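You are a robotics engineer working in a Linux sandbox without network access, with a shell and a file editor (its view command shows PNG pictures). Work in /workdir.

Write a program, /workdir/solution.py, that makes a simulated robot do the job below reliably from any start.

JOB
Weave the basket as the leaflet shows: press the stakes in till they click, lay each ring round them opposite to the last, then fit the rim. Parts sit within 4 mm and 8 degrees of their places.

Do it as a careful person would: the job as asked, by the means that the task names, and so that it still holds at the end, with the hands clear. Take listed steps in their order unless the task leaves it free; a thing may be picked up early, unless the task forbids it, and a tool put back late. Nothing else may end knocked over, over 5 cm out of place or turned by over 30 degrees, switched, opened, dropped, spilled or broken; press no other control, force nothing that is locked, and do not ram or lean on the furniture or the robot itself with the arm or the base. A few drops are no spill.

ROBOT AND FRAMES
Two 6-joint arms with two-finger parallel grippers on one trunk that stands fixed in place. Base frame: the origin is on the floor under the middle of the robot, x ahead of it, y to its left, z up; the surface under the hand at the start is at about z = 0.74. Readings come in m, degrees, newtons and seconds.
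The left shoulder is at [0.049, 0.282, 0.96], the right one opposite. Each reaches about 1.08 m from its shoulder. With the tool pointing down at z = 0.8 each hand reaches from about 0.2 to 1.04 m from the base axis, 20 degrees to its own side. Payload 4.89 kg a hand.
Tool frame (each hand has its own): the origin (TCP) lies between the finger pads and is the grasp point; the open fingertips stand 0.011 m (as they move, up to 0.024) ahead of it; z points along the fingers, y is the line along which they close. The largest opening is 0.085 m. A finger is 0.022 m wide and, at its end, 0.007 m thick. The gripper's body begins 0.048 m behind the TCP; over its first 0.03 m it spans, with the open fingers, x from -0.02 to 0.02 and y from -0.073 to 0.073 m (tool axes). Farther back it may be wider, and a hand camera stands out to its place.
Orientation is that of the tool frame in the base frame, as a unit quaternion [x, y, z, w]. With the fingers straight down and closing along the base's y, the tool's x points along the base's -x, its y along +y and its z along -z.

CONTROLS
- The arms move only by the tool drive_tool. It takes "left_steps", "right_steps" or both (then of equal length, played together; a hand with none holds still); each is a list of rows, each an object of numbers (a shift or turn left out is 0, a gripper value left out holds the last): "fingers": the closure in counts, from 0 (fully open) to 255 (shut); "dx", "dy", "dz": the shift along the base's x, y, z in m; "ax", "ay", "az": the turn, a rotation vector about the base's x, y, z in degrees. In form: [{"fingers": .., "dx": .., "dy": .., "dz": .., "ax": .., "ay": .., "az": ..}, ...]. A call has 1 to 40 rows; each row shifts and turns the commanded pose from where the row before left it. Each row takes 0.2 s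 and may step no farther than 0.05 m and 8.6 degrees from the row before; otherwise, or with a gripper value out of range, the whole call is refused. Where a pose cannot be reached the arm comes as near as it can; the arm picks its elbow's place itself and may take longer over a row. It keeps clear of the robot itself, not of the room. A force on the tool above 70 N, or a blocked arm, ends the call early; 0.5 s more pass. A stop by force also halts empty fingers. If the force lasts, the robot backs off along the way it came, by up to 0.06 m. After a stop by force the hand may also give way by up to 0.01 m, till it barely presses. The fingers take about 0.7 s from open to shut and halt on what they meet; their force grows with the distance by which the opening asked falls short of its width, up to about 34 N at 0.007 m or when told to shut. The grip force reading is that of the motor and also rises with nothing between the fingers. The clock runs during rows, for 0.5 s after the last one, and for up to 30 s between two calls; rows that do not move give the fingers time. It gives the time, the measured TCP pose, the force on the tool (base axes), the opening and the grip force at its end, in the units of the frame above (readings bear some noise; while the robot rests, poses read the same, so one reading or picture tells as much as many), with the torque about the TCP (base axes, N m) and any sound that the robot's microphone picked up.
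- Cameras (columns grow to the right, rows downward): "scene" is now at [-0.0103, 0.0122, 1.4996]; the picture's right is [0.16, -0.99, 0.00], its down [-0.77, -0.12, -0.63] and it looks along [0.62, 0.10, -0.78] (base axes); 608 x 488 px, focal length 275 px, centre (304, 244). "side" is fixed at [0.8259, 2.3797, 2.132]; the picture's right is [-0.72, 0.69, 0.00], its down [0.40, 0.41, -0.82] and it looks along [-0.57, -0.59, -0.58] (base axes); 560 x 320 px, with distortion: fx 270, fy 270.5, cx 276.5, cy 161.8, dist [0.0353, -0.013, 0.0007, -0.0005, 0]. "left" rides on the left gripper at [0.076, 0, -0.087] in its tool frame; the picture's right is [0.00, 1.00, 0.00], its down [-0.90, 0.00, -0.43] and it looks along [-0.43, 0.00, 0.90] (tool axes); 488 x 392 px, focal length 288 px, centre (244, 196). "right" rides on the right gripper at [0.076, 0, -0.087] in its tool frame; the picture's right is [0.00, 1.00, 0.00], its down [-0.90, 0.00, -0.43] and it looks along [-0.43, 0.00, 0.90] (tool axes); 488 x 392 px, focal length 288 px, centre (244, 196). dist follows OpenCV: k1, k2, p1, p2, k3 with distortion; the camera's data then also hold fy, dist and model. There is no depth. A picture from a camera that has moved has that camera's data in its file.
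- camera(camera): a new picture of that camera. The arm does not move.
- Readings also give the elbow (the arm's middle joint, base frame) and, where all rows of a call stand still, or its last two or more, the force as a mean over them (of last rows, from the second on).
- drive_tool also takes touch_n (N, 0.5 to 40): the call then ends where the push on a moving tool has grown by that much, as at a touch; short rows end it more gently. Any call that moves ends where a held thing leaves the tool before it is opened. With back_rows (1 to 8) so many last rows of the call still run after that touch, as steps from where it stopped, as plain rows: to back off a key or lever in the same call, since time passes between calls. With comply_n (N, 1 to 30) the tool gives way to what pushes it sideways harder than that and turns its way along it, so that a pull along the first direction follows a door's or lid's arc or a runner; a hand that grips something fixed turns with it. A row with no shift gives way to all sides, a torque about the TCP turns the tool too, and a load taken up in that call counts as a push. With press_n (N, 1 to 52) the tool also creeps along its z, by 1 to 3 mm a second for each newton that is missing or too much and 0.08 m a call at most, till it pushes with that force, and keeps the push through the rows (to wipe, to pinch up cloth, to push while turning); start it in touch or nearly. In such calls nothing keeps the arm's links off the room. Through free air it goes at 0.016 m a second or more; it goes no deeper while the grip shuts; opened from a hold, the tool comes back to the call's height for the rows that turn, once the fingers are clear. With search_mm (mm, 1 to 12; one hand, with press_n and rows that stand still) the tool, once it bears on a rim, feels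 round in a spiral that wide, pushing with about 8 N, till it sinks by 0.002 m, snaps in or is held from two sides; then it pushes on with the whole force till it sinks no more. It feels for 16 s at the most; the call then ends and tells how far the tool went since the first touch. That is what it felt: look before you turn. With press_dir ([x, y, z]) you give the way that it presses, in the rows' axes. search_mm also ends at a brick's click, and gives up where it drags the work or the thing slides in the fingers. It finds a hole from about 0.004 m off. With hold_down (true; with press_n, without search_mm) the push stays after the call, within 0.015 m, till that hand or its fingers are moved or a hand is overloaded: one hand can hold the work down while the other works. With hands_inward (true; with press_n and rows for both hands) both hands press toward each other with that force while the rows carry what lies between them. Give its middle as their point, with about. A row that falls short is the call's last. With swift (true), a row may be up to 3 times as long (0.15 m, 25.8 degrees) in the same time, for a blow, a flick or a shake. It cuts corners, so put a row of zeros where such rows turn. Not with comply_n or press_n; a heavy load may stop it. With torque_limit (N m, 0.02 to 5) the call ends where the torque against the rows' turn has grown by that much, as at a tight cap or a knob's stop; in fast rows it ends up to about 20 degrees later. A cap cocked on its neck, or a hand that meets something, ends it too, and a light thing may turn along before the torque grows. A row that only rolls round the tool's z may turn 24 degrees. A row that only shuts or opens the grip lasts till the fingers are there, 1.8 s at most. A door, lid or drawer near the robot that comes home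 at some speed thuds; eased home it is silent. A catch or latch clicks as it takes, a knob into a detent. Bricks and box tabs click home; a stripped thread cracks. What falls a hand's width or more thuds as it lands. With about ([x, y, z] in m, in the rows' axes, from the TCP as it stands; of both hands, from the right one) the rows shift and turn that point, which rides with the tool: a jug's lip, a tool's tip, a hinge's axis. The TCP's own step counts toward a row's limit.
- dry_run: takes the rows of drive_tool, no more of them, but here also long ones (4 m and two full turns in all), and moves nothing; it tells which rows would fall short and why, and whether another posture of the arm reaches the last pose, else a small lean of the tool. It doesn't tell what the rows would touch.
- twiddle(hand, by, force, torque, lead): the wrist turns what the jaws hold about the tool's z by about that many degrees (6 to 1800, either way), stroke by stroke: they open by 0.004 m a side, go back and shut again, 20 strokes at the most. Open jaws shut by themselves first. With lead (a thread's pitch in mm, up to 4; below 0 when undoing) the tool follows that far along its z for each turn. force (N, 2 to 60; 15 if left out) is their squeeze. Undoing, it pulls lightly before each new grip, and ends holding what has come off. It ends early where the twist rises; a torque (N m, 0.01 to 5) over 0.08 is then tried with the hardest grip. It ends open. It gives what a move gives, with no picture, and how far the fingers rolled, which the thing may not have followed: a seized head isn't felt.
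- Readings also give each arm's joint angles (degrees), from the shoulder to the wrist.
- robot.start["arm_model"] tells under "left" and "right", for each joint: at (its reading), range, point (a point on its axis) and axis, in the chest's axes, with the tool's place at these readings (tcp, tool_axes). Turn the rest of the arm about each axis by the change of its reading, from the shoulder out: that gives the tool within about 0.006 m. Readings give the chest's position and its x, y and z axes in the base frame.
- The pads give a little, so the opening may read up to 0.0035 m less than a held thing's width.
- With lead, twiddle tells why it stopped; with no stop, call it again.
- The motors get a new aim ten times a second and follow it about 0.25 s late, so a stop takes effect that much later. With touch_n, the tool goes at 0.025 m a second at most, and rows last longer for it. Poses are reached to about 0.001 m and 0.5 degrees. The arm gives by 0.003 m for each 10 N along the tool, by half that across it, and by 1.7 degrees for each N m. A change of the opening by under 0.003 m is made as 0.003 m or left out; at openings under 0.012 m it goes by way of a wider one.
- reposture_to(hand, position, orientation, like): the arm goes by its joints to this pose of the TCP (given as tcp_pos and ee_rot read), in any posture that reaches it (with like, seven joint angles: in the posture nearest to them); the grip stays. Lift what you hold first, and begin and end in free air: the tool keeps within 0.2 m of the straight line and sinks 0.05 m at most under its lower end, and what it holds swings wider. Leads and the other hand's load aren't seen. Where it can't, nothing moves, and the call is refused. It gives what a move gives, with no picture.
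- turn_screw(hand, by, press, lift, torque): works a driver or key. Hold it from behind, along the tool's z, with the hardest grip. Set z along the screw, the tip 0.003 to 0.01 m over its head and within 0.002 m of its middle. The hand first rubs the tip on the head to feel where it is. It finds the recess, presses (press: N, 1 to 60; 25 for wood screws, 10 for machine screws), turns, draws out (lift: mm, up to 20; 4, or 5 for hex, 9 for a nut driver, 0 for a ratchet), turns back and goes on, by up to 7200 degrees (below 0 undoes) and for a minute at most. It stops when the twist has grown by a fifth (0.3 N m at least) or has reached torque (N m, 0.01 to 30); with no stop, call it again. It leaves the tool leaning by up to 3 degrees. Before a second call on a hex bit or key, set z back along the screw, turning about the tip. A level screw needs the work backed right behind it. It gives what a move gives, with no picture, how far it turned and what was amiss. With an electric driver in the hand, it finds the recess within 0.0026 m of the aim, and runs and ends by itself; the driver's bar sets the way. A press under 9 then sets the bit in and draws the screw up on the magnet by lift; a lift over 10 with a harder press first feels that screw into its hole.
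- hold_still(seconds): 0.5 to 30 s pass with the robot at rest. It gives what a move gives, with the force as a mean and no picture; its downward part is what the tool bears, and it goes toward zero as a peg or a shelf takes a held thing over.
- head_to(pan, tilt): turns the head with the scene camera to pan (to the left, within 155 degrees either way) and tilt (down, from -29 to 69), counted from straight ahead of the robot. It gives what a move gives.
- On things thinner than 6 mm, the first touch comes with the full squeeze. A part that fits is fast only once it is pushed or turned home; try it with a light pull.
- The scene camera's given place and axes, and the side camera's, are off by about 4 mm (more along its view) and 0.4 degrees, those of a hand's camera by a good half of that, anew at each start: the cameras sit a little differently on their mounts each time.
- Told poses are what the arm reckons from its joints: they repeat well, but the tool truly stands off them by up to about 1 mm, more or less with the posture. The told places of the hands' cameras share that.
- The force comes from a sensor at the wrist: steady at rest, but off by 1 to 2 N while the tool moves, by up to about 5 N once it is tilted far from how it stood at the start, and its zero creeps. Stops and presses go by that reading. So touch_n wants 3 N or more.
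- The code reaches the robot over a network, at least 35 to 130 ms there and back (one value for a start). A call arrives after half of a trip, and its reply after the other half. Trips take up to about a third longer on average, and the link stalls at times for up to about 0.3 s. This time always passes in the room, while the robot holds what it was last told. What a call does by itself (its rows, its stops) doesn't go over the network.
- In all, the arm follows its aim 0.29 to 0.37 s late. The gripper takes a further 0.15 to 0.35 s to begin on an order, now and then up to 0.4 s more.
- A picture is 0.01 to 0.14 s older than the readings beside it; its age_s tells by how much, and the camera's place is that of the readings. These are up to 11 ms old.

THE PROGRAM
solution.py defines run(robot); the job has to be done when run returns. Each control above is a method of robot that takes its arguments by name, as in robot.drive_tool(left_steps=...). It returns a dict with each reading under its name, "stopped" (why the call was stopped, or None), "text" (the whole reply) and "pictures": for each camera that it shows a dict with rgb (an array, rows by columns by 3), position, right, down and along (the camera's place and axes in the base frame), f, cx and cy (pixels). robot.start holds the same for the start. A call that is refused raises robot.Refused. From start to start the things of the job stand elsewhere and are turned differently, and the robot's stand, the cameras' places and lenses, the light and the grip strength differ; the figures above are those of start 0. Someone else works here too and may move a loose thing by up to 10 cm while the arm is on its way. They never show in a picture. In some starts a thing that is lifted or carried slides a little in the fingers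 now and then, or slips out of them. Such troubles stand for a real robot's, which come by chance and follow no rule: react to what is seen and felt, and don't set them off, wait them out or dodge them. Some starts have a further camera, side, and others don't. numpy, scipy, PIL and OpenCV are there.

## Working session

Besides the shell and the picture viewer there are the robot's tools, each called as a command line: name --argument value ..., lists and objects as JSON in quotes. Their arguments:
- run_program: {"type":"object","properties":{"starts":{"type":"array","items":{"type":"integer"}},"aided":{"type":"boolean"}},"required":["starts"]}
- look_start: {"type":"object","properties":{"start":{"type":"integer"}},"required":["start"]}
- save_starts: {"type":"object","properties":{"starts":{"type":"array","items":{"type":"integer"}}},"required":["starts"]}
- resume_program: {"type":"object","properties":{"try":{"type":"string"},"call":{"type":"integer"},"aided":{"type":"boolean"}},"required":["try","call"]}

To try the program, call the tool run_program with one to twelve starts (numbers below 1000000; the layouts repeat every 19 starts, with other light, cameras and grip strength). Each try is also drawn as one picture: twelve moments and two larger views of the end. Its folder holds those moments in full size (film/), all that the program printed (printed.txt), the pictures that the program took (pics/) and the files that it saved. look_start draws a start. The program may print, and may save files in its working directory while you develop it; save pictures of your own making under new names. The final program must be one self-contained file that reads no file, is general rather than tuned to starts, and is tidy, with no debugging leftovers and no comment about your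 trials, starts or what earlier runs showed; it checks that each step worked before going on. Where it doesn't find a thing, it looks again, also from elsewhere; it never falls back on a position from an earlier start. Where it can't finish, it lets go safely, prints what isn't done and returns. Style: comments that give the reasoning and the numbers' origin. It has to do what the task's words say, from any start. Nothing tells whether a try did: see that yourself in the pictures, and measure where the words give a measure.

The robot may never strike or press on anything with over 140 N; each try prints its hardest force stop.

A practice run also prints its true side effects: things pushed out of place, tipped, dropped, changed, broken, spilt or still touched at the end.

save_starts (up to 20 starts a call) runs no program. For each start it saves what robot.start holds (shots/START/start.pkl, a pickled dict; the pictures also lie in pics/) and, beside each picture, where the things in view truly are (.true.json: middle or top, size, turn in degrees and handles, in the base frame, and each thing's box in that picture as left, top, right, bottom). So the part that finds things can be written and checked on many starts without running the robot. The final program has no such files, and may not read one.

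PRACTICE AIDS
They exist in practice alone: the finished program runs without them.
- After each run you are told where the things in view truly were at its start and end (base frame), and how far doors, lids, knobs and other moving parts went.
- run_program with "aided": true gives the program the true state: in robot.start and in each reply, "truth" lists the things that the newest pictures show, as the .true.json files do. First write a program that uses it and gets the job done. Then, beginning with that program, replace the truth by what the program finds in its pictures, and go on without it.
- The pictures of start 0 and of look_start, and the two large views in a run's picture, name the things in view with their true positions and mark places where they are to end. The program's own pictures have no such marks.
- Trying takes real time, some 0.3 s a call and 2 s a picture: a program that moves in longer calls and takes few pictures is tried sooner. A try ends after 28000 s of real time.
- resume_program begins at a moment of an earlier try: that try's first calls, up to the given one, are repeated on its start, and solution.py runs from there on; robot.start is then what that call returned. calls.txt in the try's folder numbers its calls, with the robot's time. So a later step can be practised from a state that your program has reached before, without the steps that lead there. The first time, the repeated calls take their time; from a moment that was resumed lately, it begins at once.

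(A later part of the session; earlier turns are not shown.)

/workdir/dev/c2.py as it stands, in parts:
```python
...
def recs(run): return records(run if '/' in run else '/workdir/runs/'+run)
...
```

```bash
cd /workdir && cat src/c_arm.py src/d_plan.py
```

```text
# -------------------------------------------------------------------- arms

class Arm:
    """One arm with its gripper and camera."""

    def __init__(self, robot, side):
        self.robot, self.side = robot, side
        self.outward = 1.0 if side == "left" else -1.0
        self.pivot = np.add(robot.start["chest position"],
                            robot.start["arm_model"][side]["point"][0])
        self.mount = np.zeros(6)    # the camera's true place, as a nudge of the told one
        self.base = None            # the basket's base as this arm reckons it
        self.holding = 0.0          # the width of what the fingers hold
        self.note(robot.start)

    def note(self, reply):
        self.pose = Pose(reply[self.side + "_tcp_pos"],
                         Rotation.from_quat(reply[self.side + "_ee_rot"]).as_matrix())
        self.width = reply[self.side + "_grip_width"]
        self.stopped = reply["stopped"] or ""
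        self.clicked = "snap" in str(reply.get("heard", ""))

    def drive(self, rows, **options):
        self.note(self.robot.drive_tool(**{self.side + "_steps": rows}, **options))
        shrunk = self.holding - self.width > min(0.003, self.holding / 2)
        if self.holding and (shrunk or "left the tool" in self.stopped):
            self.holding = 0.0
            raise Slipped

    def look(self):
        picture = self.robot.camera(camera=self.side)["pictures"][self.side]
        return View(picture, self.mount, self.pose, self.width)

    def facing(self, point):
        return bearing(point - self.pivot)

    def twist(self, pose):
        """The hand's yaw away from the arm's own plane: nearly the last joint's angle."""
        plane = self.facing(pose.p) + self.outward * 11.0   # the wrist is set 0.133 m inward
        return wrap(pose.yaw - plane)

    def wrist(self, pose):
        """How far the forearm's end is ahead of and above the shoulder (arm model's links)."""
        wrist = pose.p - 0.242 * pose.R[:, 2] - self.pivot
        level = max(np.hypot(wrist[0], wrist[1]), 0.14)
        ahead = heading(bearing(wrist) + self.outward * np.degrees(np.arcsin(0.133 / level)))
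        across = unit(np.array([-pose.R[2, 2], pose.R[:, 2] @ ahead]))
        return np.array([wrist @ ahead, wrist[2]]) - 0.1 * across

    def strain(self, pose):
        """A cost for stretching and twisting the arm so; infinite where it cannot."""
        wrist, twist = self.wrist(pose), abs(self.twist(pose))
        stretch = np.linalg.norm(wrist)
        if not 0.2 < stretch <= REACH or twist > 160 or self.pivot[2] + wrist[1] < CLEAR_Z + 0.03:
            return np.inf
        return 2.0 * stretch + 0.6 * (twist / 160) ** 2

    def drawn_in(self, pose):
        """The pose, brought toward the shoulder as far as the reach demands."""
        excess = np.linalg.norm(self.wrist(pose)) - REACH
        return pose.shifted(-1.15 * max(excess, 0.0) * heading(self.facing(pose.p)))

    def path(self, start, goal, step):
        """Poses along a straight line, turning the way that keeps off the wrist's stop."""
        needed = (self.twist(goal) - self.twist(start)
                  + wrap(self.facing(goal.p) - self.facing(start.p)))
        yaw = needed + wrap(goal.yaw - start.yaw - needed)
        tilt = Rotation.from_matrix(turn("z", -yaw) @ goal.R @ start.R.T).as_rotvec(degrees=True)
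        count = int(np.ceil(max(np.linalg.norm(goal.p - start.p) / step,
                                (abs(yaw) + np.linalg.norm(tilt)) / 8.0, 1)))
        return [self.drawn_in(Pose(
            start.p + share * (goal.p - start.p),
            turn("z", share * yaw) @ Pose().nudged(np.r_[0, 0, 0, share * tilt]).R @ start.R))
            for share in np.arange(1, count + 1) / count]

    def move(self, *goals, step=0.035, opening=None, **options):
        """Go through the poses; tell whether the last was come to without a stop."""
        poses = [self.pose]
        for goal in goals:
            poses += self.path(poses[-1], goal, step)
        steps = [np.r_[b.p - a.p, Rotation.from_matrix(b.R @ a.R.T).as_rotvec(degrees=True)]
                 for a, b in zip(poses, poses[1:])]
        # The arm lags by a third of a second: ease out, so that the reading is settled.
        steps[-1:] = [steps[-1] * share for share in (0.7, 0.3, 0.0)]
        rows = [dict(zip(("dx", "dy", "dz", "ax", "ay", "az"), map(float, s))) for s in steps]
        if opening is not None:
            rows[0]["fingers"] = self.counts(opening)
        for first in range(0, len(rows), 40):
            self.drive(rows[first:first + 40], **options)
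            if self.stopped:
                return False
        return np.linalg.norm(self.pose.p - goals[-1].p) < 0.004

    def settle(self, goal):
        """Take out what is left of a move's error, down to the joints' stiction."""
        for _ in range(2):
            if np.linalg.norm(self.pose.p - goal.p) > 0.0004 or self.pose.angle_to(goal) > 0.2:
                self.move(goal, step=0.005)

    def travel(self, goal, clear=CLEAR_Z, opening=None):
        """Go up to the height clear, across while the fingers are set, and down to the goal."""
        if self.pose.p[2] < clear - 0.005:
            self.move(self.pose.at_height(clear))
        return self.move(goal.at_height(max(goal.p[2], clear)), goal, opening=opening)

    @staticmethod
    def counts(opening):
        return int(round(255 * (1 - np.clip(opening / MAX_OPEN, 0, 1))))

    def fingers(self, opening):
        self.drive([{"fingers": self.counts(opening)}, {}])

    def viewpoint(self, target, distance, yaw, lean=0.0):
        """The pose that has the target in mid picture, seen yaw off the arm's own side."""
        axes = hand_axes(self.facing(target) + yaw, lean)
        return self.drawn_in(Pose(target - axes @ (CAMERA_AT + distance * CAMERA_AXIS), axes))

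    def park(self):
        """Wait before the own shoulder, out of the other arm's way and the head's view."""
        rest = Pose([self.pivot[0] + 0.31, self.pivot[1] + 0.16 * self.outward, TABLE_Z + 0.3],
                    FINGERS_DOWN)
        if np.linalg.norm(self.pose.p - rest.p) > 0.02:
            self.travel(rest, opening=MAX_OPEN)


# ------------------------------------------------------------------- grips

# held: the part's pose in the tool frame; pinch: where the pads touch it; width: of the
# part there; opening: before and after; cost: 0 for the surest; ready: whether the part
# can be put in the basket from this grip, or only be laid flat for a better one.
Grip = namedtuple("Grip", "held pinch width opening cost ready")


def grip_at(point, axes, pinch, *rest):
    """The grip in which the pads' point pinch lies on the part's point, with these tool axes."""
    return Grip(Pose(point - axes @ pinch, axes).inverse(), Pose(pinch), *rest)


def hand_boxes(width, opening):
    """What the hand sweeps between two openings: x, |y|, z from, then x, |y|, z to."""
    near, y, tip = 500 * width, 500 * opening, 1000 * fingertip(width)
    return np.array([                                       # mm, from pictures of the hand
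        (-11, near, tip - 38, 11, y + 7, tip),              # pad
        (-7, near, tip - 40, 7, y + 13.5, tip - 5),         # its back
        (-15, near + 2, tip - 57, 15, y + 36, tip - 40),    # knuckle
        (-7, near + 20, -97, 7, 65 + y / 4, -35),           # outer link
        (-20, 0, -98, 20, 42, -49),                         # palm
        (-57, 0, -125, 95, 17, -82),                        # cable box and camera
        (-42, 0, -290, 42, 42, -98),                        # body and wrist
    ]) / 1000


def gaps(tool, boxes, points):
    """How far the points near the hand are from each of its boxes; 0 inside."""
    local = tool.inverse()(points)
    local[:, 1] = np.abs(local[:, 1])
    local = local[((local > boxes[:, :3].min(0) - 0.02) & (local < boxes[:, 3:].max(0) + 0.02))
                  .all(1)]
    beyond = np.maximum(boxes[:, None, :3] - local, local - boxes[:, None, 3:])
    return np.linalg.norm(np.maximum(beyond, 0), axis=2)


def undersides(tool, boxes):
    """The height of each box's lowest corner."""
    low = boxes[:, [0, 4, 2]] * [1, -1, 1]
    return tool.p[2] + np.minimum(low * tool.R[2], boxes[:, 3:] * tool.R[2]).sum(1)


def ring_grips():
    # Across two lobes from outside, where the pads pass between the stakes, with the
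    # fingertips 2.5 mm off the table.  A pinch on the wall gets a ring out of any corner.
    across = grip_at(0.0215 * heading(45.0) - 0.0035 * UP, hand_axes(45.0), [0, 0, 0.010],
                     0.076, MAX_OPEN, 0.0, True)
    return [across] + [
        grip_at(radius * heading(angle) - 0.003 * UP, hand_axes(angle + side, lean),
                [-0.007 * np.sign(lean), 0, 0.020], 0.005, 0.024, abs(lean) / 80, False)
        for (angle, radius), side, lean in itertools.product(
            ((0.0, CIRCLE_R + RING_WAVE - 0.002), (45.0, CIRCLE_R - RING_WAVE + 0.001)),
            (90.0, -90.0), (0.0, 40.0, -40.0))]


def rim_grips():
    # On the band between two holes, the fingertips 1.5 mm above its underside.
    return [grip_at(0.039 * heading(22.5) - 0.003 * UP, hand_axes(22.5 + side, lean),
                    [-0.008 * np.sign(lean), 0, 0.0207], 0.0216, 0.036, abs(lean) / 40, lean == 0)
            for side, lean in itertools.product((90.0, -90.0), (0.0, 30.0, -30.0))]


def stake_grips():
    # Only the pads' last 3 mm reach round a stake that lies on the table.  A grip is ready
    # where the foot points to the camera's side and the hand stays above the table once
    # the stake is upright.
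    pinches = (([0, 0, 0.014], 0.0), ([0, 0, 0.0215], 0.5),
               ([-0.0088, 0, 0.0223], 1.0), ([0.0088, 0, 0.0223], 1.0))
    grips = [grip_at(height * UP, hand_axes(0.0, lean), pinch, 0.007, 0.018,
                     cost + 10 * abs(height - 0.074), 10 < lean < 65)
             for lean, (pinch, cost), height in itertools.product(
                 range(-165, 180, 15), pinches, np.arange(0.008, 0.1, 0.011))]
    palm = hand_boxes(0.007, 0.018)[4:]
    return [g for g in grips if (gaps(Pose(), palm, g.held(STAKE.body)) > 0.005).all()]


GRIPS = {STAKE: stake_grips(), RIM: rim_grips(), **{ring: ring_grips() for ring in RINGS.values()}}
# An upright stake is taken just under its point, so that the knuckles clear its neighbours.
# The lean shows its foot to the camera and adds reach.
TOP_GRIPS = [grip_at(0.0906 * UP, hand_axes(0.0, lean), [0.003, 0, 0.012], 0.007, 0.018, cost, True)
             for lean, cost in ((15.0, 0.0), (30.0, 1.5))]


# ------------------------------------------------------------------- bench

class Part:
    """A loose part of the kit, in the pose in which it was last seen or let go."""

    def __init__(self, shape, pose, astray=False):
        self.shape, self.pose = shape, pose
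        self.astray = astray    # it has to be sought, beginning near pose
        self.views = []         # pictures from several sides of how it lies
        self.failed = []        # tool poses in which it could not be grasped
        self.grip = self.held = None

    @property
    def middle(self):
        return self.pose(self.shape.face.mean(0))

    @property
    def standing(self):
        return self.shape is STAKE and self.pose.tilt < 4.0


class Bench:
    """What is known to stand on the table."""

    def __init__(self, base):
        self.base, self.table = base, base.p[2] - BASE_H
        self.parts, self.clutter = [], np.zeros((0, 3))
        self.fixed = np.zeros((0, 3))
        self.add_fixed(base, loop(BASE_R, 80), HOLE_DEPTH)
        self.add_fixed(base.shifted(-HOLE_DEPTH * UP), loop(STAND_R, 100), BASE_H - HOLE_DEPTH)

    def add_fixed(self, top, curve, height):
        # The top is set 1.5 mm low, since fingertips may touch it to get a thing off it.
        face = [curve * share - 0.0015 * UP for share in np.linspace(0.1, 1, 12)]
        walls = [curve - depth * UP for depth in np.arange(0.008, height, 0.007)]
        self.fixed = np.vstack([self.fixed, top(np.vstack(face + walls))])

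    def on_table(self, point):
        return np.array([point[0], point[1], self.table])

    def bodies(self, but=None):
        """Points on the kit's fixed and loose things, but for one part."""
        return np.vstack([self.fixed] + [part.pose(part.shape.body) for part in self.parts
                                         if part is not but and not part.astray])

    def is_known(self, point):
        return any(level_distance(part.middle, point) < 0.015 for part in self.parts
                   if part.shape is not STAKE and not part.astray)

    def sift_clutter(self):
        """Drop the clutter that is only the kit's own things, whose true shape is known."""
        keep = cKDTree(self.bodies()[:, :2]).query(self.clutter[:, :2])[0] > 0.02
        for part in self.parts:
            keep &= part.astray | (level_distance(self.clutter, part.middle) > 0.03)
        self.clutter = self.clutter[keep]

    def risk(self, tool, boxes, bodies):
        """A cost for the hand's nearness to things; infinite where it would hit the kit.

        Clutter only counts as a cost, for its heights are overstated."""
        low = undersides(tool, boxes) - self.table
        if low[:2].min() < -0.0005 or low[2:].min() < 0.008:
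            return np.inf
        room = gaps(tool, boxes, bodies).min(1, initial=0.02)
        if room.min() == 0:
            return np.inf
        brushed = (gaps(tool, boxes, self.clutter) < 0.008).any(0).sum()
        return (0.002 / (room + 0.001) - 0.002 / 0.021).sum() + 0.6 * np.log1p(brushed)

    def best_tool(self, arm, grip, poses, bodies, limit=np.inf, failed=()):
        """Of the part's poses, the one that the arm serves best in this grip, and the cost."""
        boxes, to_tool, options = hand_boxes(grip.width, grip.opening), grip.held.inverse(), []
        for pose in poses:
            tool = pose * to_tool
            # The hand comes from above: it leans 62 degrees at most, its pads' line 25.
            if tool.R[2, 2] < -0.47 and abs(tool.R[2, 1]) < 0.43:
                again = sum(np.linalg.norm(tool.p - f.p) < 0.015 and tool.angle_to(f) < 20
                            for f in failed)
                cost = max(arm.strain(tool), arm.strain(tool.shifted(0.04 * UP))) + 1.5 * again
                options.append((cost, pose, tool))
        least, best = limit, None
        for cost, pose, tool in sorted(options, key=lambda option: option[0]):
            if cost >= least:
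                break
            cost += self.risk(tool, boxes, bodies)
            if cost < least:
                least, best = cost, pose
        return best, (least if best else np.inf)

    def plan(self, arms, part, place):
        """Choose arm, grip, the tool's pose at the part and the turn of the part's place.

        The first arm is preferred.  The place is None where the part had better be laid
        flat somewhere else first."""
        def alike(pose):
            return [pose.spun(a) for a in np.arange(0.0, 360.0, part.shape.period)]

        if part.shape is not STAKE:
            # The palm must stay off the stakes' points; the lower rings slide the rest.
            place = place.at_height(max(place.p[2], STAKE_L - HOLE_DEPTH - 0.0425))
        bodies, least, best = self.bodies(part), np.inf, None
        detour = np.inf if part.standing else 4.0       # the cost of laying it down first
        grips = TOP_GRIPS if part.standing else GRIPS[part.shape]
        for grip, arm in itertools.product(sorted(grips, key=lambda g: g.cost), arms):
            pose, cost = self.best_tool(arm, grip, alike(part.pose), bodies,
                                        least - grip.cost - (1.0 if grip.ready else detour),
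                                        part.failed)
            if pose:
                turned, more = self.best_tool(
                    arm, grip, alike(arm.base * place) if grip.ready else [], bodies, detour)
                cost += grip.cost + min(more, detour) + 0.4 * arms.index(arm)
                if cost < least:
                    least, best = cost, (arm, grip, pose * grip.held.inverse(), turned)
        if best is None:
            raise Trouble(f"no hand can get at the {part.shape.name}")
        return best

    def free_spot(self, arm, part):
        """The roomiest table point among the kit, on the robot's side of the base."""
        spots = np.array([self.on_table(self.base.p) + radius * heading(float(angle))
                          for radius in (0.15, 0.175, 0.2, 0.225) for angle in range(70, 291, 10)])
        taken = cKDTree(np.vstack([self.bodies(part), self.clutter])[:, :2])
        room = np.minimum(taken.query(spots[:, :2])[0], 0.1)
        return spots[np.argmax(room - 0.05 * level_distance(spots, arm.pose.p))]

    def lowest_way(self, arm, part, goal):
        """The two ends of the lowest level way to goal that leaves room for hand and load.

        A part that slips out low down stays near and knocks nothing over."""
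        things = np.vstack([self.bodies(part), self.clutter])
        tree, boxes = cKDTree(things), hand_boxes(part.grip.width, part.grip.width)
        load = part.held(part.shape.body)
        for z in np.arange(max(arm.pose.p[2] + 0.035, goal.p[2]), CLEAR_Z + 0.2, 0.012):
            ends = [arm.drawn_in(pose.at_height(z)) for pose in (arm.pose, goal)]
            way = ends[:1] + arm.path(*ends, 0.006)
            lowest = min(tool(load)[:, 2].min() for tool in way)
            if lowest > CLEAR_Z - 0.02 or lowest > self.table + 0.02 and all(
                    tree.query(tool(load))[0].min() > 0.011
                    and gaps(tool, boxes, things).min(initial=1.0) > 0.008 for tool in way):
                return ends
        return arm.pose, goal.at_height(arm.pose.p[2])
```

```bash
cd /workdir && cat src/e_job.py
```

```text
# --------------------------------------------------------------------- job

# Views as (distance, yaw, lean): from near and far, from both sides and from straight above.
CALIBRATION_VIEWS = ((0.17, 80, -25), (0.16, 80, 0), (0.16, 0, 15), (0.16, -80, 0),
                     (0.23, -80, -25))
SEARCH_VIEWS = ((0.32, 0, 0), (0.33, 75, 10), (0.31, 0, -25), (0.33, -75, 10), (0.38, 0, 25))


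class Weaver:
    """Does the job with one arm at a time, while the other waits."""

    def __init__(self, robot):
        self.robot = robot
        self.arms = [Arm(robot, "left"), Arm(robot, "right")]
        self.arm, self.other = self.arms
        self.bench = self.block = None
        self.to_do = ([STAKE] * len(HOLES) + [RINGS[colour] for colour in RING_ORDER] + [RIM])

    def use(self, arm):
        if arm is not self.arm:
            self.arm.park()
            self.arm, self.other = arm, self.arm
        return arm

    # -- finding things

    def head_views(self):
        for aim in (None, (0, 50), (30, 45), (-30, 45)):
            if aim:
                self.robot.head_to(pan=aim[0], tilt=aim[1])
            yield View(self.robot.camera(camera="scene")["pictures"]["scene"])

    def calibrate_on(self, arm, guess):
        """Calibrate the arm's camera on the base; tell whether the base was there."""
        self.use(arm).travel(arm.viewpoint(guess.p, 0.28, 0), opening=MAX_OPEN)
        views = [arm.look()]
        base, quality = base_by_holes(views[0], guess)
        if quality < 0.4:
            return False
        for view in CALIBRATION_VIEWS:
            arm.travel(arm.viewpoint(base.p, *view), base.p[2] + 0.05)
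            views.append(arm.look())
        for _ in range(2):
            arm.mount, base = calibrate(views, base)
        arm.base = base
        return agreement(BASE, base, views) > 0.45

    def find_base(self):
        """Calibrate both arms on the base, and give wide views of the table round it."""
        middle = np.array([0.6, 0.0, TABLE_Z + BASE_H])     # of the range that the hands reach
        for scene in self.head_views():
            for guess, score in spot(BASE, scene, middle, 0.45, 5)[:2]:
                views = [scene]
                for arm in self.arms:
                    if score < 0.15 or not self.calibrate_on(arm, guess):
                        break
                    half = arm.base.p + [0.0, 0.17 * arm.outward, -BASE_H]
                    arm.travel(arm.viewpoint(half, 0.42, -arm.facing(half), -10))
                    views.append(arm.look())
                else:
                    return views
        raise Trouble("the base is not to be seen")

    def peer(self, target, distance, yaw, lean):
        """A picture from that viewpoint, or None where the hand has no room there."""
        pose = self.arm.viewpoint(target, distance, yaw, lean)
        tall = self.bench.clutter[self.bench.clutter[:, 2] > CLEAR_Z]
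        if gaps(pose, hand_boxes(0.0, MAX_OPEN), tall).min(initial=1.0) < 0.005:
            return None
        self.arm.travel(pose, opening=MAX_OPEN)
        return self.arm.look()

    def sweep(self, first):
        """Table points to search about, from first outward, each with the nearer arm in use."""
        grid = [self.bench.on_table(self.bench.base.p) + [x, y, 0.0]
                for x in (-0.17, 0.08) for y in (-0.4, -0.2, 0.0, 0.2, 0.4)]
        for middle in [self.bench.on_table(first)] + sorted(
                grid, key=lambda point: level_distance(point, first)):
            self.use(min(self.arms, key=lambda arm: level_distance(arm.pivot, middle)
                         - 0.1 * (arm is self.arm)))
            yield middle

    def find_block(self, views):
        """Find the stakes' block in the views or in new ones, and measure it from close by."""
        top = self.bench.on_table(self.bench.base.p) + BLOCK_H * UP
        more = (self.peer(middle, 0.36, 0, 0) for middle in self.sweep(top))
        for view in itertools.chain(views, filter(None, more)):
            for guess, score in spot(BLOCK, view, top, 0.45, 8, 0.004)[:1]:
                if score > 0.4 and level_distance(guess.p, top) > STAND_R:
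                    arm = self.use(min(self.arms, key=lambda a: level_distance(a.pivot, guess.p)))
                    arm.travel(arm.viewpoint(guess.p, 0.28, 0))
                    near = arm.look()
                    self.block, quality = fit(BLOCK, [near], guess, LYING)
                    if quality > 0.5:
                        return near
        raise Trouble("the block with the stakes is not to be seen")

    def survey(self):
        """Find the base, the stakes, the rings and the rim, and map what else stands near."""
        for arm in self.arms:
            arm.park()
        views = self.find_base()
        left, right = (arm.base for arm in self.arms)
        bench = self.bench = Bench(Pose((left.p + right.p) / 2, right.R))
        # The stakes stand on the base's right more often than not: that view comes first.
        views.append(self.find_block(views[:0:-1]))
        bench.add_fixed(self.block, rectangle(*BLOCK_HALF), BLOCK_H)
        bench.parts = [Part(STAKE, pose) for pose in stakes_in(self.block)]
        middle, missing = bench.on_table(bench.base.p), self.to_do[len(HOLES):]
        matches = [(score, shape, pose) for shape in dict.fromkeys(missing) for view in views[:3]
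                   for pose, score in spot(shape, view, middle + shape.height * UP, 0.45, 6)]
        for score, shape, pose in sorted(matches, key=lambda match: -match[0]):
            if (score > 0.3 and shape in missing and not bench.is_known(pose.p)
                    and level_distance(pose.p, middle) > STAND_R):
                bench.parts.append(Part(shape, pose))
                missing.remove(shape)
        bench.parts += [Part(shape, Pose(middle), astray=True) for shape in missing]
        bench.clutter = clutter_in(views, middle)
        bench.sift_clutter()

    def note_pose(self, part, pose, views):
        """Keep a measured pose; a part that seems to lie on the table is taken to do so."""
        shape = part.shape
        part.pose, part.astray = shape.righted(pose), False
        flat = shape.lying(self.bench.on_table(part.middle), part.pose.yaw)
        if np.abs(flat(shape.face) - part.pose(shape.face))[:, 2].max() < 0.004:
            part.pose = fit(shape, views, flat, LYING, 0.002, Pose(part.middle))[0]

    def seek(self, part):
        """Find a part that fell or was moved: near its last place first, then all round."""
        shape, bench = part.shape, self.bench
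        for middle in self.sweep(part.middle):
            views, found = [], []
            for view in filter(None, (self.peer(middle, *view) for view in SEARCH_VIEWS)):
                views.append(view)
                if shape is not STAKE:
                    found = [pose for pose, score in
                             spot(shape, view, middle + shape.height * UP, 0.25, 5)
                             if score > 0.55 and not bench.is_known(pose.p)]
                if found:
                    break
            else:
                found = [pose for pose, quality in
                         hunt(shape, views, middle, bench.bodies(), bench.clutter) if quality > 0.5]
            if found:
                self.note_pose(part, found[0], views)
                part.views = views
                bench.sift_clutter()
                return
        raise Trouble(f"a {shape.name} is not to be found")

    # -- handling things

    def confirm(self, part):
        """Measure the part from just above it; tell whether it is still there."""
        view = self.arm.look()
        pose, quality = refine(part.shape, [view] + part.views, part.pose)
        if (agreement(part.shape, pose, [view]) < (0.35 if part.views else 0.55)
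                or not has_its_colour(part.shape, pose, [view])):
            return False
        self.note_pose(part, pose, [view])
        return True

    def pick(self, part, place):
        """Grasp the part, or mark it as astray.  Gives its place as planned for that grip."""
        measured = part.standing        # a stake's slot tells its place well enough
        while True:
            arm, grip, tool, turned = self.bench.plan([self.arm, self.other], part, place)
            way_in = unit(tool.R[2, 1] * tool.R[:, 1] - UP)     # down, along the pads
            above = tool.shifted(-0.04 * way_in)
            if level_distance(arm.pose.p, above.p) < 0.015 and arm.pose.angle_to(above) < 15:
                arm.move(above, opening=grip.opening)
            else:
                self.use(arm).travel(above, opening=grip.opening)
            if measured:
                break
            measured = self.confirm(part)
            if not measured:
                part.astray = True
                return None
        # To get round a lying stake the fingertips feel for what it lies on.
        feel = 0.002 if part.shape is STAKE and not part.standing else 0.0
        if arm.move(tool.shifted(feel * way_in), step=0.003 if feel else 0.005, touch_n=4):
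            arm.settle(tool.shifted(feel * way_in))
        else:
            arm.move(arm.pose.shifted(0.0006 * UP))
        if np.linalg.norm(arm.pose.p - tool.p) < 0.004:
            arm.fingers(grip.width - 0.006 if grip.width > 0.03 else 0.0)
            if abs(arm.width - grip.width) < 0.0035:
                arm.holding = arm.width
                part.grip, part.views = grip, []
                part.held = arm.pose.inverse() * tool * grip.held
                part.held.p[1] = grip.held.p[1]     # the fingers have centred it
                return turned
            arm.fingers(grip.opening)
        arm.move(above, step=0.015)
        part.failed.append(tool)
        part.astray = True
        return None

    def carry(self, part, pose):
        """Lift the held part and take it to that pose."""
        goal = pose * part.held.inverse()
        start, end = self.bench.lowest_way(self.arm, part, goal)
        self.arm.move(start, step=0.012)
        return self.arm.move(end, goal, step=0.025)

    def let_go(self, part):
        arm = self.arm
        part.pose, arm.holding = part.shape.righted(arm.pose * part.held), 0.0
        arm.fingers(part.grip.opening)
        arm.move(arm.pose.at_height(max(CLEAR_Z, arm.pose.p[2] + 0.03)), step=0.02)

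    def set_aside(self, part):
        """Lay the held part flat on a free piece of the table."""
        arm, bench = self.arm, self.bench
        middle = bench.free_spot(arm, part)
        poses = [part.shape.lying(middle, float(yaw)).spun(spin)
                 for yaw in range(0, 360, 30) for spin in (0, 180)]
        pose, _ = bench.best_tool(arm, part.grip, [p.shifted(0.02 * UP) for p in poses],
                                  bench.bodies(part))
        if pose is None:        # held too steeply to be laid flat: it topples from its lower end
            pose = arm.pose * part.held
            pose = pose.shifted(middle + 0.02 * UP - min(pose(part.shape.face), key=UP.dot))
        self.carry(part, pose)
        arm.move(arm.pose.shifted(-0.03 * UP), step=0.003, touch_n=4)
        self.let_go(part)
        part.astray, part.failed = True, []

    # -- the job's steps

    def raise_foot(self, part, height):
        """Move straight up or down till the held stake's foot is that high above the base."""
        arm = self.arm
        rise = arm.base.p[2] + height - arm.pose(part.held.p)[2]
        arm.move(arm.pose.shifted(rise * UP), step=0.006, **({} if rise > 0 else {"touch_n": 5}))

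    def poke(self, part, seat):
        """Lower the held stake toward seat till it touches; give how deep its foot went."""
        arm = self.arm
        over = seat.shifted((HOLE_DEPTH + 0.006) * UP)
        arm.move(over * part.held.inverse(), step=0.004, touch_n=5)
        # The wrist stops up to 0.5 degrees short, nearly 1 mm at the foot: make that up.
        for _ in range(3):
            off = (seat.p - arm.pose(part.held.p)) * [1, 1, 0]
            if np.linalg.norm(off) < 0.0004 or arm.stopped:
                break
            arm.move(arm.pose.shifted(off - 0.001 * UP))
        if not arm.stopped:
            arm.move(arm.pose.shifted(-0.022 * UP), step=0.002, touch_n=5)
        return arm.base.p[2] - arm.pose(part.held.p)[2]

    def gauge(self, part, seat):
        """Measure the held stake thoroughly; tell whether its foot was seen."""
        arm = self.arm
        # Standing it on the bare base tells how far out it is held, which no picture does.
        depth = self.poke(part, seat.shifted(0.008 * heading(bearing(seat.p - arm.base.p))))
        part.held = arm.pose.inverse() * (arm.pose * part.held).shifted(depth * UP)
        views = []
        for height in (0.012, 0.03, 0.055):
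            self.raise_foot(part, height)
            views.append(arm.look())
        held = held_stake(views, part.held, part.grip.pinch)
        part.held = held or part.held
        return held is not None

    def press_in(self, part, seat):
        """Put the held stake in its hole; tell whether it clicked."""
        arm = self.arm
        if not self.carry(part, seat.shifted((HOLE_DEPTH + 0.015) * UP)):
            return False
        # From 7 mm up the foot shows against the dark hole.  With the holes measured in the
        # same picture, the arm's own error drops out.
        self.raise_foot(part, 0.007)
        view = arm.look()
        base, quality = fit(BASE, [view], arm.base, (7e-4, 7e-4, 1e-5, 0.01, 0.01, 0.3), 0.002)
        if quality > 0.5:
            seat = base * arm.base.inverse() * seat
        tries = [(0, 0), (1, 0), (-1, 0), (0, 1), (0, -1), (2, 0), (-2, 0), (3, 0), (-3, 0)]
        if part.standing:
            part.held = arm.pose.inverse() * fit(
                STAKE, [view], arm.pose * part.held, (0.001, 1e-4, 1e-4, 0.03, 2.0, 0.01), 0.003,
                arm.pose * part.grip.pinch)[0]
            if self.press(part, seat):
                return True
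        # A hole catches the foot from about 1 mm off.  The doubt lies mostly along the pads.
        steps = 0.0013 * heading(arm.pose.yaw + np.array([0.0, 90.0]))
        return self.gauge(part, seat) and any(
            self.press(part, seat.shifted(np.array(off) @ steps)) for off in tries)

    def press(self, part, seat):
        """One try at the hole: let go if the stake clicks in, or else draw it out again."""
        arm = self.arm
        if self.poke(part, seat) > HOLE_DEPTH / 2 or arm.clicked:
            for force in (10, 20, 30):      # the stake slides in the fingers at about 23 N
                clicked = arm.clicked
                arm.move(arm.pose.shifted(-0.012 * UP), step=0.002, touch_n=force)
                if clicked or arm.clicked:
                    self.let_go(part)
                    return True
        self.raise_foot(part, 0.007)
        return False

    def is_laid(self, part, place):
        """Look, from a second side if need be, whether the ring or rim sits in its place."""
        arm, views = self.arm, []
        place, target = arm.base * place, arm.base.p + 0.05 * UP
        yaw = np.clip(wrap(arm.pose.yaw - arm.facing(target)), -90, 90)
        for yaw in (yaw, yaw - np.copysign(60.0, yaw)):
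            arm.travel(arm.viewpoint(target, 0.21, yaw), opening=MAX_OPEN)
            views.append(arm.look())
            pose, quality = fit(part.shape, views, place, (0.002, 0.002, 0.003, 2, 2, 2), 0.003)
            if (quality > 0.5 and has_its_colour(part.shape, pose, views)
                    and np.linalg.norm(pose.p - place.p) < 0.003 and pose.angle_to(place) < 5):
                return True
        return False

    def thread_on(self, part, seat):
        """Lower the held ring or rim over the stakes; tell whether it went down."""
        arm = self.arm
        tips = arm.base.p[2] - HOLE_DEPTH + STAKE_L
        hover = seat.at_height(tips + part.shape.height + 0.018)
        if not self.carry(part, hover):
            return False
        for _ in range(3):
            pose = held_flat(part.shape, arm.look(), arm.pose * part.held,
                             arm.pose * part.grip.pinch)
            if pose is None:
                return False
            part.held = arm.pose.inverse() * pose
            arm.settle(hover.shifted(-0.012 * UP) * part.held.inverse())
            goal = seat.shifted(-0.002 * UP) * part.held.inverse()
            arm.move(goal, step=0.004, touch_n=5)
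            if arm.pose.p[2] < goal.p[2] + 0.005:
                self.let_go(part)
                return True
            arm.move(hover * part.held.inverse(), step=0.008)
        return False

    def install(self, part, place):
        """Bring the part to its place on the base, starting afresh after any mishap."""
        put = self.press_in if part.shape is STAKE else self.thread_on
        for _ in range(10):
            try:
                if part.astray:
                    self.seek(part)
                seat = self.pick(part, place)
                done = seat is not None and put(part, seat)
                if self.arm.holding:
                    self.set_aside(part)
            except Slipped:
                self.let_go(part)
                part.astray, done = True, False
            if part.shape is not STAKE and level_distance(part.middle, self.bench.base.p) < 0.02:
                done = self.is_laid(part, place)
                part.astray = not done
            if done:
                part.pose = self.bench.base * place
                self.to_do.remove(part.shape)
                return
        raise Trouble(f"a {part.shape.name} would not go in its place")

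    def set_stakes(self):
        # The nearest stake goes in the farthest hole, so that none is in the way of the next.
        base = self.bench.base
        stakes = sorted((part for part in self.bench.parts if part.shape is STAKE),
                        key=lambda part: level_distance(part.middle, base.p))
        holes = sorted(HOLES, key=lambda hole: -level_distance(base(hole), self.block.p))
        for count, part in enumerate(stakes):
            try:
                self.install(part, Pose(holes[0] - HOLE_DEPTH * UP))
                holes.pop(0)
            except Trouble:
                # One that fell among the others may be got at once they are gone.
                if count >= len(HOLES):
                    raise
                part.astray = True
                stakes.append(part)

    def weave(self):
        """Lay the rings, each turned by one stake from the last, and then the rim."""
        waiting = [part for part in self.bench.parts if part.shape is not STAKE]
        height = 0.0
        for count, shape in enumerate(list(self.to_do)):
            part = min((part for part in waiting if part.shape is shape),
                       key=lambda part: part.astray)
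            height += shape.height
            self.install(part, Pose(height * UP).spun(45.0 * count))
            waiting.remove(part)

    def withdraw(self):
        """Put down what is still held, and take both hands clear."""
        for arm in (self.arm, self.other):
            if arm.holding:
                arm.holding = 0.0
                arm.move(arm.pose.at_height(TABLE_Z), step=0.005, touch_n=4)
                arm.fingers(arm.width + 0.012)
            arm.park()


def run(robot):
    weaver = Weaver(robot)
    try:
        weaver.survey()
        weaver.set_stakes()
        weaver.weave()
        print("Done: eight stakes clicked in; eight rings and the rim seen in their places.")
    except (Trouble, robot.Refused) as trouble:
        print(f"Stopped: {trouble}.  Not fitted:", ", ".join(s.name for s in weaver.to_do))
    weaver.withdraw()
```

```bash
cd /workdir && cat dev/trace.py dev/build.sh dev/c2.py dev/t_hunt.py dev/t_vol.py dev/ed.py; ls runs
```

```text
# ===== DEV ONLY =====
import pickle, time, traceback
np.set_printoptions(precision=4, suppress=True, linewidth=200)
LOG, TXT, DEPTH = [], [], [0]
def say(*a): TXT.append('  ' * DEPTH[0] + ' '.join(str(x) for x in a))
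def brief(x):
    if isinstance(x, Pose): return f'P{x.p} y{x.yaw:.0f} t{x.tilt:.0f}'
    if isinstance(x, Part): return f'<{x.shape.name} {x.middle} t{x.pose.tilt:.0f} y{x.pose.yaw:.0f}{" astray" * x.astray}>'
    if isinstance(x, Grip): return f'G(pinch{x.pinch.p} w{x.width} c{x.cost:.1f} a{180 - x.held.tilt:.0f} h{x.held.inverse()(x.pinch.p)[2]:.3f} {x.ready})'
    if isinstance(x, Arm): return x.side
    if isinstance(x, View): return f'V{getattr(x, "n", "")}'
    if isinstance(x, (Flat, Rod)): return x.name
    if isinstance(x, np.ndarray) and x.size > 6: return f'[{len(x)}]'
    if isinstance(x, (list, tuple)): return '(' + ', '.join(brief(y) for y in x[:6]) + ')'
    if isinstance(x, (float, np.floating)): return f'{x:.3f}'
    return str(x)
COUNT = {}
def traced(owner, name, skip=1):
    get = owner.get if isinstance(owner, dict) else lambda n: getattr(owner, n)
    f = get(name)
    def g(*a, **k):
        COUNT[name] = COUNT.get(name, 0) + 1
        say('>' + name, *[brief(x) for x in a[skip:]]); n = len(TXT); DEPTH[0] += 1; t = time.process_time()
        if name == 'hunt': LOG.append(dict(tag='hunt', shape=a[0].name, views=[v.n for v in a[1]], middle=a[2], rest=a[3:]))
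        try: r = f(*a, **k)
        except Exception as e:
            DEPTH[0] -= 1; say('!' + name, repr(e)); raise
        DEPTH[0] -= 1; t = time.process_time() - t
        out = f' = {brief(r)}' + (f' [{t:.0f}s]' if t > 2 else '')
        if len(TXT) == n: TXT[-1] += out
        else: say('<' + name + out)
        return r
    owner.__setitem__(name, g) if isinstance(owner, dict) else setattr(owner, name, g)
for n in 'calibrate_on find_block seek confirm pick poke gauge set_aside press_in is_laid thread_on install'.split(): traced(Weaver, n)
for n in 'plan lowest_way'.split(): traced(Bench, n, 9)
for n in 'held_stake held_flat hunt'.split(): traced(globals(), n, 9)
def _look(self):
    rep = self.robot.camera(camera=self.side); pic = dict(rep['pictures'][self.side])
    v = View(pic, self.mount, self.pose, self.width); v.n = len(LOG)
    pic['rgb'] = cv2.imencode('.png', pic['rgb'])[1].tobytes()
    LOG.append(dict(tag='look', cam=self.side, pic=pic, truth=rep.get('truth'), mount=self.mount, tool=(self.pose.p, self.pose.R), width=self.width,
                    parts=[(p.shape.name, p.pose.p, p.pose.R, p.astray) for p in W[0].bench.parts] if W[0].bench else []))
    say('look', v.n); return v
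Arm.look = _look
_note = Arm.note
def note(self, reply):
    _note(self, reply); self.reply = reply
Arm.note = note
_drive = Arm.drive
RNG = np.random.default_rng()
DROP = []
def drive(self, rows, **o):
    if DROP and self.holding and not o and 'fingers' not in rows[0]:
        DROP[0] -= len(rows)
        if DROP[0] < 0:
            _drive(self, rows[:DROP.pop()] + [{}]); say('INJECTED DROP', self.pose.p); COUNT['injected'] = COUNT.get('injected', 0) + 1
            self.holding = 0.0; self.fingers(self.width + 0.008); raise Slipped
    try: _drive(self, rows, **o)
    except Slipped:
        say('SLIPPED', self.pose.p); print('SLIPPED', self.pose.p, self.width); raise
    finally:
        r = self.reply
        if o or self.stopped or r.get('heard') or (len(rows) == 2 and 'fingers' in rows[0]):
            say(f'drive t{r["t"]:.0f}', self.side, o, self.pose.p, 'w', self.width, r[self.side + '_ft_force'], self.stopped[:40], r.get('heard', ''))
Arm.drive = drive
_carry = Weaver.carry
def carry(self, part, pose):
    if not hasattr(part, 'once') and RNG.random() < INJECT.get(part.shape.name.split()[-1], 0):
        DROP[:] = [int(RNG.integers(2, 20 if part.shape is STAKE else 26))]
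    part.once = True
    try: return _carry(self, part, pose)
    finally: DROP.clear()
Weaver.carry = carry
W = []
_init = Weaver.__init__
def init(self, robot): W.append(self); _init(self, robot)
Weaver.__init__ = init
_survey = Weaver.survey
def survey(self):
    _survey(self); say('base', brief(self.bench.base), 'block', brief(self.block), [brief(a.base) for a in self.arms])
    for p in self.bench.parts[8:]: say(brief(p))
    LOG.append(dict(tag='bench', base=(self.bench.base.p, self.bench.base.R), block=(self.block.p, self.block.R), clutter=np.float32(self.bench.clutter)))
Weaver.survey = survey
_run = run
def run(robot):
    try: _run(robot)
    except Exception: print(traceback.format_exc()[-900:])
    finally:
        print({k: v for k, v in COUNT.items() if k in 'seek hunt pick poke gauge set_aside injected'.split()}, f'cpu {time.process_time():.0f}')
        pickle.dump(LOG, open('data.pkl', 'wb')); open('log.txt', 'w').write('\n'.join(TXT) + '\n')
#!/bin/bash
cd /workdir; cat src/[a-e]_*.py > solution.py
if [ -n "$1" ]; then cat dev/trace.py >> solution.py; echo "INJECT = ${2:-dict()}" >> solution.py; fi
python -c "import time;t=time.time();exec(open('solution.py').read());print('ok',len(GRIPS[STAKE]),round(time.time()-t,1))"
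from data import *
import sys,time
exec(''.join(open(f'/workdir/src/{n}.py').read() for n in 'a_head b_vision c_arm d_plan e_job'.split()))
np.set_printoptions(precision=3,suppress=True,linewidth=200)
SH={s.name:s for s in [STAKE,RIM,*RINGS.values()]}
def recs(run): return records(run if '/' in run else '/workdir/runs/'+run)
def V(r): return View(pic(r),r['mount'],Pose(*r['tool']),r['width'])
def draw(v,items,scale=1):
    im=cv2.resize(np.clip(v.rgb,0,255).astype(np.uint8),None,fx=scale,fy=scale,interpolation=cv2.INTER_CUBIC)
    for j,(sh,p) in enumerate(items):
        P=p(sh.outline(p.inverse()(v.camera.p))[0]); s=v.shows(P)
        for (x,y),k in zip((v.project(P)+.5)*scale-.5,s): cv2.circle(im,(int(round(x)),int(round(y))),1 if scale>1 else 0,((255,0,255) if j==0 else (255,0,0)) if k else (0,128,255),-1)
    return im
from c2 import *
from multiprocessing import Pool
def cases(run):
    L=recs(run); out=[]; seen=set()
    for n,r in enumerate(L):
        if r['tag']!='hunt': continue
        nm={'stake':'stake','rim':'rim'}.get(r['shape'],r['shape'].split()[0]+' wavy'); sh=SH[r['shape']]
        known=[Pose(p,R)(SH[s].face.mean(0)) for s,p,R,a in L[r['views'][0]]['parts'] if not a and s==r['shape']]
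        T=[]
        for k in r['views']:
            for t in L[k]['truth'] or []:
                c=np.array(t['centre'])
                if nm in t['name'] and all(np.linalg.norm(c-q)>.012 for q in known+[u['centre'] for u in T]) and np.abs(c-r['middle'])[:2].max()<.17: T.append(t)
        key=(tuple(np.round(r['middle'],2)),str([np.round(t['centre'],2) for t in T]))
        if key in seen: continue
        r['rest']=(r['rest'][0],[x for x in L if x['tag']=='bench'][0]['clutter'])
        seen.add(key); out.append((run,n,r,[L[k] for k in r['views']],T))
    return out
def one(c):
    run,n,r,R,T=c; sh=SH[r['shape']]; W=[V(x) for x in R]; t0=time.time()
    F=hunt(sh,W,r['middle'],*r['rest'])
    mid=lambda p:p([0,0,STAKE_L/2 if sh is STAKE else -sh.height/2])
    d=lambda p:min([int(1000*np.linalg.norm(mid(p)-t['centre'])) for t in T]+[999])
    return run[-11:],n,[(int(1000*level_distance(t['centre'],r['middle'])),t['tilt']) for t in T],[(d(p),int(100*q)) for p,q in F[:3]]
if __name__=='__main__':
    C=[c for a in sys.argv[1:] for run in sorted(glob.glob('../runs/'+a)) for c in cases(run)]
    neg=[]
    for run,n,T,F in Pool(2).map(one,C):
        if T: print(run,n,T,F)
        else: neg.append((F[0][1] if F else 0,run[-3:],n))
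    print(len(neg),'negatives',sorted(neg)[::-1][:14])
from c2 import *
ims=[]
for a in sys.argv[1:]:
    run,n=a.split(':'); L=recs(run); r=L[int(n)]; W=[V(L[k]) for k in r['views']]; sh=SH[r['shape']]
    P=r['middle']-[.2,.2,0]+.004*np.moveaxis(np.indices((101,101,38)),0,-1)
    vol=votes(sh,W,P)
    ims+=[draw(v,[]) for v in (W*2)[:5]]+[cv2.resize(np.uint8(255*np.dstack([vol[:,:,:3].max(2),vol[:,:,3:10].max(2),vol[:,:,10:].max(2)])),(392,392),interpolation=0)]
sheet(ims,6,scale=.55)
def sub(name,*pairs):
    p=f'/workdir/src/{name}.py' if '/' not in name else name; s=open(p).read()
    for a,b in zip(pairs[::2],pairs[1::2]):
        assert s.count(a)==1,(s.count(a),a)
        s=s.replace(a,b)
    open(p,'w').write(s)
002_start0
003_start0
004_start0
005_start1
005_start13
005_start14
005_start5
005_start7
005_start8
006_start0
007_start0
007_start1
008_start0
008_start1
008_start5
009_start0
009_start1
009_start5
```

```bash
cd /workdir/dev && cat data.py; python - <<'E'
from c2 import *
L=recs('009_start1')
seen=set()
for r in L:
    if r['tag']=='look':
        for t in r['truth'] or []:
            if t.get('tilt',0)>5 and str(t['centre']) not in seen:
                seen.add(str(t['centre'])); print(t)
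    if len(seen)>5: break
E
grep -n -B12 -A3 "force" ../runs/009_start1/log.txt | grep -v "^--" | cut -c1-190 | head -60
```

```text
import pickle,glob,cv2,numpy as np
def records(run):
    L=pickle.load(open(run+'/data.pkl','rb'))
    for r in L: r['run']=run.split('/')[-1]
    return L
def pic(r):
    p=dict(r['pic']); p['rgb']=cv2.imdecode(np.frombuffer(p['rgb'],np.uint8),1); return p
def sheet(ims,cols,out='/workdir/v/m.png',scale=1):
    ims=[cv2.resize(i,None,fx=scale,fy=scale,interpolation=cv2.INTER_CUBIC if scale>1 else cv2.INTER_AREA) for i in ims]
    h=max(i.shape[0] for i in ims);w=max(i.shape[1] for i in ims)
    M=np.zeros((h*((len(ims)+cols-1)//cols),w*cols,3),np.uint8)
    for j,i in enumerate(ims): M[(j//cols)*h:(j//cols)*h+i.shape[0],(j%cols)*w:(j%cols)*w+i.shape[1]]=i
    cv2.imwrite(out,M[...,::-1])
{'name': 'rolled paper stake', 'centre': [0.628, 0.047, 0.836], 'size': [0.007, 0.007, 0.111], 'yaw': 135.0, 'tilt': 6, 'foot_top_z': [0.78, 0.891]}
{'name': 'rolled paper stake', 'centre': [0.62, 0.049, 0.835], 'size': [0.007, 0.007, 0.111], 'yaw': 104.0, 'tilt': 9, 'foot_top_z': [0.779, 0.89]}
{'name': 'rolled paper stake', 'centre': [0.678, 0.047, 0.835], 'size': [0.007, 0.007, 0.111], 'yaw': 89.0, 'tilt': 9, 'foot_top_z': [0.779, 0.89]}
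{'name': 'rolled paper stake', 'centre': [0.626, -0.126, 0.749], 'size': [0.007, 0.007, 0.111], 'yaw': 77.0, 'tilt': 84, 'foot_top_z': [0.739, 0.759]}
{'name': 'rolled paper stake', 'centre': [0.626, -0.007, 0.835], 'size': [0.007, 0.007, 0.111], 'yaw': -151.0, 'tilt': 6, 'foot_top_z': [0.78, 0.891]}
{'name': 'rolled paper stake', 'centre': [0.628, -0.005, 0.835], 'size': [0.007, 0.007, 0.111], 'yaw': -151.0, 'tilt': 6, 'foot_top_z': [0.78, 0.891]}
33-  >pick <stake [ 0.8083 -0.1379  0.799 ] t0 y-0> P[-0.0283  0.0283 -0.012 ] y0 t0
34-    >plan = (right, G(pinch[0.003 0.    0.012] w0.007 c0.0 a15 h0.091 True), P[ 0.8081 -0.1378  0.8485] y-15 t165, P[0.6273 0.0455 0.7555] y30 t0)
35-    drive t75 right {'touch_n': 4} [ 0.8082 -0.1385  0.8485] w 0.0185 [0.3, 0.2, 0.4]  
36-    drive t79 right {} [ 0.8083 -0.1376  0.8482] w 0.0069 [0.3, -0.1, 0.3]  
37-  <pick = P[0.6273 0.0455 0.7555] y30 t0
38-  >press_in <stake [ 0.8083 -0.1379  0.799 ] t0 y-0> P[0.6273 0.0455 0.7555] y30 t0
39-    >lowest_way = (P[ 0.8083 -0.1376  0.8832] y-15 t165, P[0.6271 0.0458 0.8832] y29 t165)
40-    >measure <stake [ 0.8083 -0.1379  0.799 ] t0 y-0> (0, 2, -2, 4, -4, 6)
41-      look 16
42-      >fit_held = (P[0.6253 0.0451 0.7805] y30 t2, 0.557)
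43-    <measure = V16
44-    drive t86 right {'touch_n': 5} [0.6268 0.0452 0.8741] w 0.0069 [0.2, 0.1, -0.1]  
45:    drive t88 right {'touch_n': 5} [0.6267 0.0451 0.8704] w 0.0069 [0.4, 0.2, 0.5] stopped in row 6 (right hand): the force 
46-    >measure <stake [ 0.8083 -0.1379  0.799 ] t0 y-0> (0, 2, -2, 4, -4, 6)
47-      look 17
48-      >fit_held = (P[0.6256 0.0445 0.7791] y30 t1, 0.606)
49-    <measure = V17
50-    drive t91 right {'touch_n': 5} [0.6264 0.0453 0.874 ] w 0.0069 [0.3, 0.2, 0.3]  
51:    drive t93 right {'touch_n': 5} [0.6264 0.0453 0.8703] w 0.0069 [0.6, -0.2, 0.4] stopped in row 6 (right hand): the force 
52-    >measure <stake [ 0.8083 -0.1379  0.799 ] t0 y-0> (0, 2, -2, 4, -4, 6)
53-      look 18
54-      >fit_held = (P[0.6253 0.0447 0.7789] y30 t1, 0.615)
55-    <measure = V18
56-    drive t96 right {'touch_n': 5} [0.627  0.0454 0.875 ] w 0.0069 [-0.1, 0.0, 0.0]  
57:    drive t98 right {'touch_n': 5} [0.6278 0.0462 0.8703] w 0.0069 [0.4, -0.1, 0.1] stopped in row 6 (right hand): the force 
58-    >measure <stake [ 0.8083 -0.1379  0.799 ] t0 y-0> (0, 2, -2, 4, -4, 6)
59-      look 19
60-      >fit_held = (P[0.6254 0.0447 0.7788] y30 t2, 0.614)
61-    <measure = V19
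62-    drive t101 right {'touch_n': 5} [0.6253 0.0442 0.8753] w 0.0069 [0.6, -0.2, -0.3]  
63:    drive t103 right {'touch_n': 5} [0.6244 0.0441 0.87  ] w 0.0069 [-0.1, 0.1, 0.2] stopped in row 7 (right hand): the force 
64-    >measure <stake [ 0.8083 -0.1379  0.799 ] t0 y-0> (0, 2, -2, 4, -4, 6)
65-      look 20
66-      >fit_held = (P[0.6328 0.0492 0.7805] y30 t6, 0.671)
67-    <measure = V20
68-    drive t107 right {'touch_n': 5} [0.6264 0.0458 0.8732] w 0.0069 [0.1, 0.0, 0.0]  
69:    drive t108 right {'touch_n': 5} [0.6266 0.0472 0.8701] w 0.0069 [0.4, -0.5, 0.4] stopped in row 6 (right hand): the force 
70-    >measure <stake [ 0.8083 -0.1379  0.799 ] t0 y-0> (0, 2, -2, 4, -4, 6)
71-      look 21
72-      >fit_held = (P[0.6241 0.0464 0.7797] y30 t2, 0.576)
73-    <measure = V21
74-    drive t112 right {'touch_n': 5} [0.6279 0.0436 0.8741] w 0.0069 [0.4, 0.1, -0.1]  
75:    drive t114 right {'touch_n': 5} [0.6277 0.0449 0.8703] w 0.0069 [0.7, 0.1, 0.2] stopped in row 6 (right hand): the force 
76-    >measure <stake [ 0.8083 -0.1379  0.799 ] t0 y-0> (0, 2, -2, 4, -4, 6)
77-      look 22
78-      >fit_held = (P[0.6261 0.0437 0.7792] y30 t2, 0.544)
79-    <measure = V22
80-    drive t117 right {'touch_n': 5} [0.6284 0.0458 0.8746] w 0.0069 [0.5, -0.3, -0.2]  
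81:    drive t119 right {'touch_n': 5} [0.6286 0.0461 0.8703] w 0.0069 [0.5, 0.2, 0.1] stopped in row 6 (right hand): the force 
82-    >measure <stake [ 0.8083 -0.1379  0.799 ] t0 y-0> (0, 2, -2, 4, -4, 6)
83-      look 23
84-      >fit_held = (P[0.633  0.0488 0.7796] y30 t3, 0.632)
85-    <measure = V23
86-    drive t122 right {'touch_n': 5} [0.6245 0.044  0.8739] w 0.0069 [0.2, -0.2, 0.0]  
87:    drive t124 right {'touch_n': 5} [0.6245 0.0438 0.8702] w 0.0069 [0.2, -0.3, 0.4] stopped in row 6 (right hand): the force 
88-  <press_in = False
89-  >set_aside <stake [ 0.8083 -0.1379  0.799 ] t0 y-0>
90-    >lowest_way = (P[0.6243 0.0439 0.917 ] y29 t164, P[0.4433 0.0937 0.917 ] y29 t164)
91:    drive t133 right {'touch_n': 4} [0.4437 0.0941 0.8422] w 0.0069 [0.0, 0.2, 0.3] stopped in row 8 (right hand): the force 
92-    drive t134 right {} [0.4437 0.0941 0.8422] w 0.0182 [0.0, 0.0, -0.1]  
```

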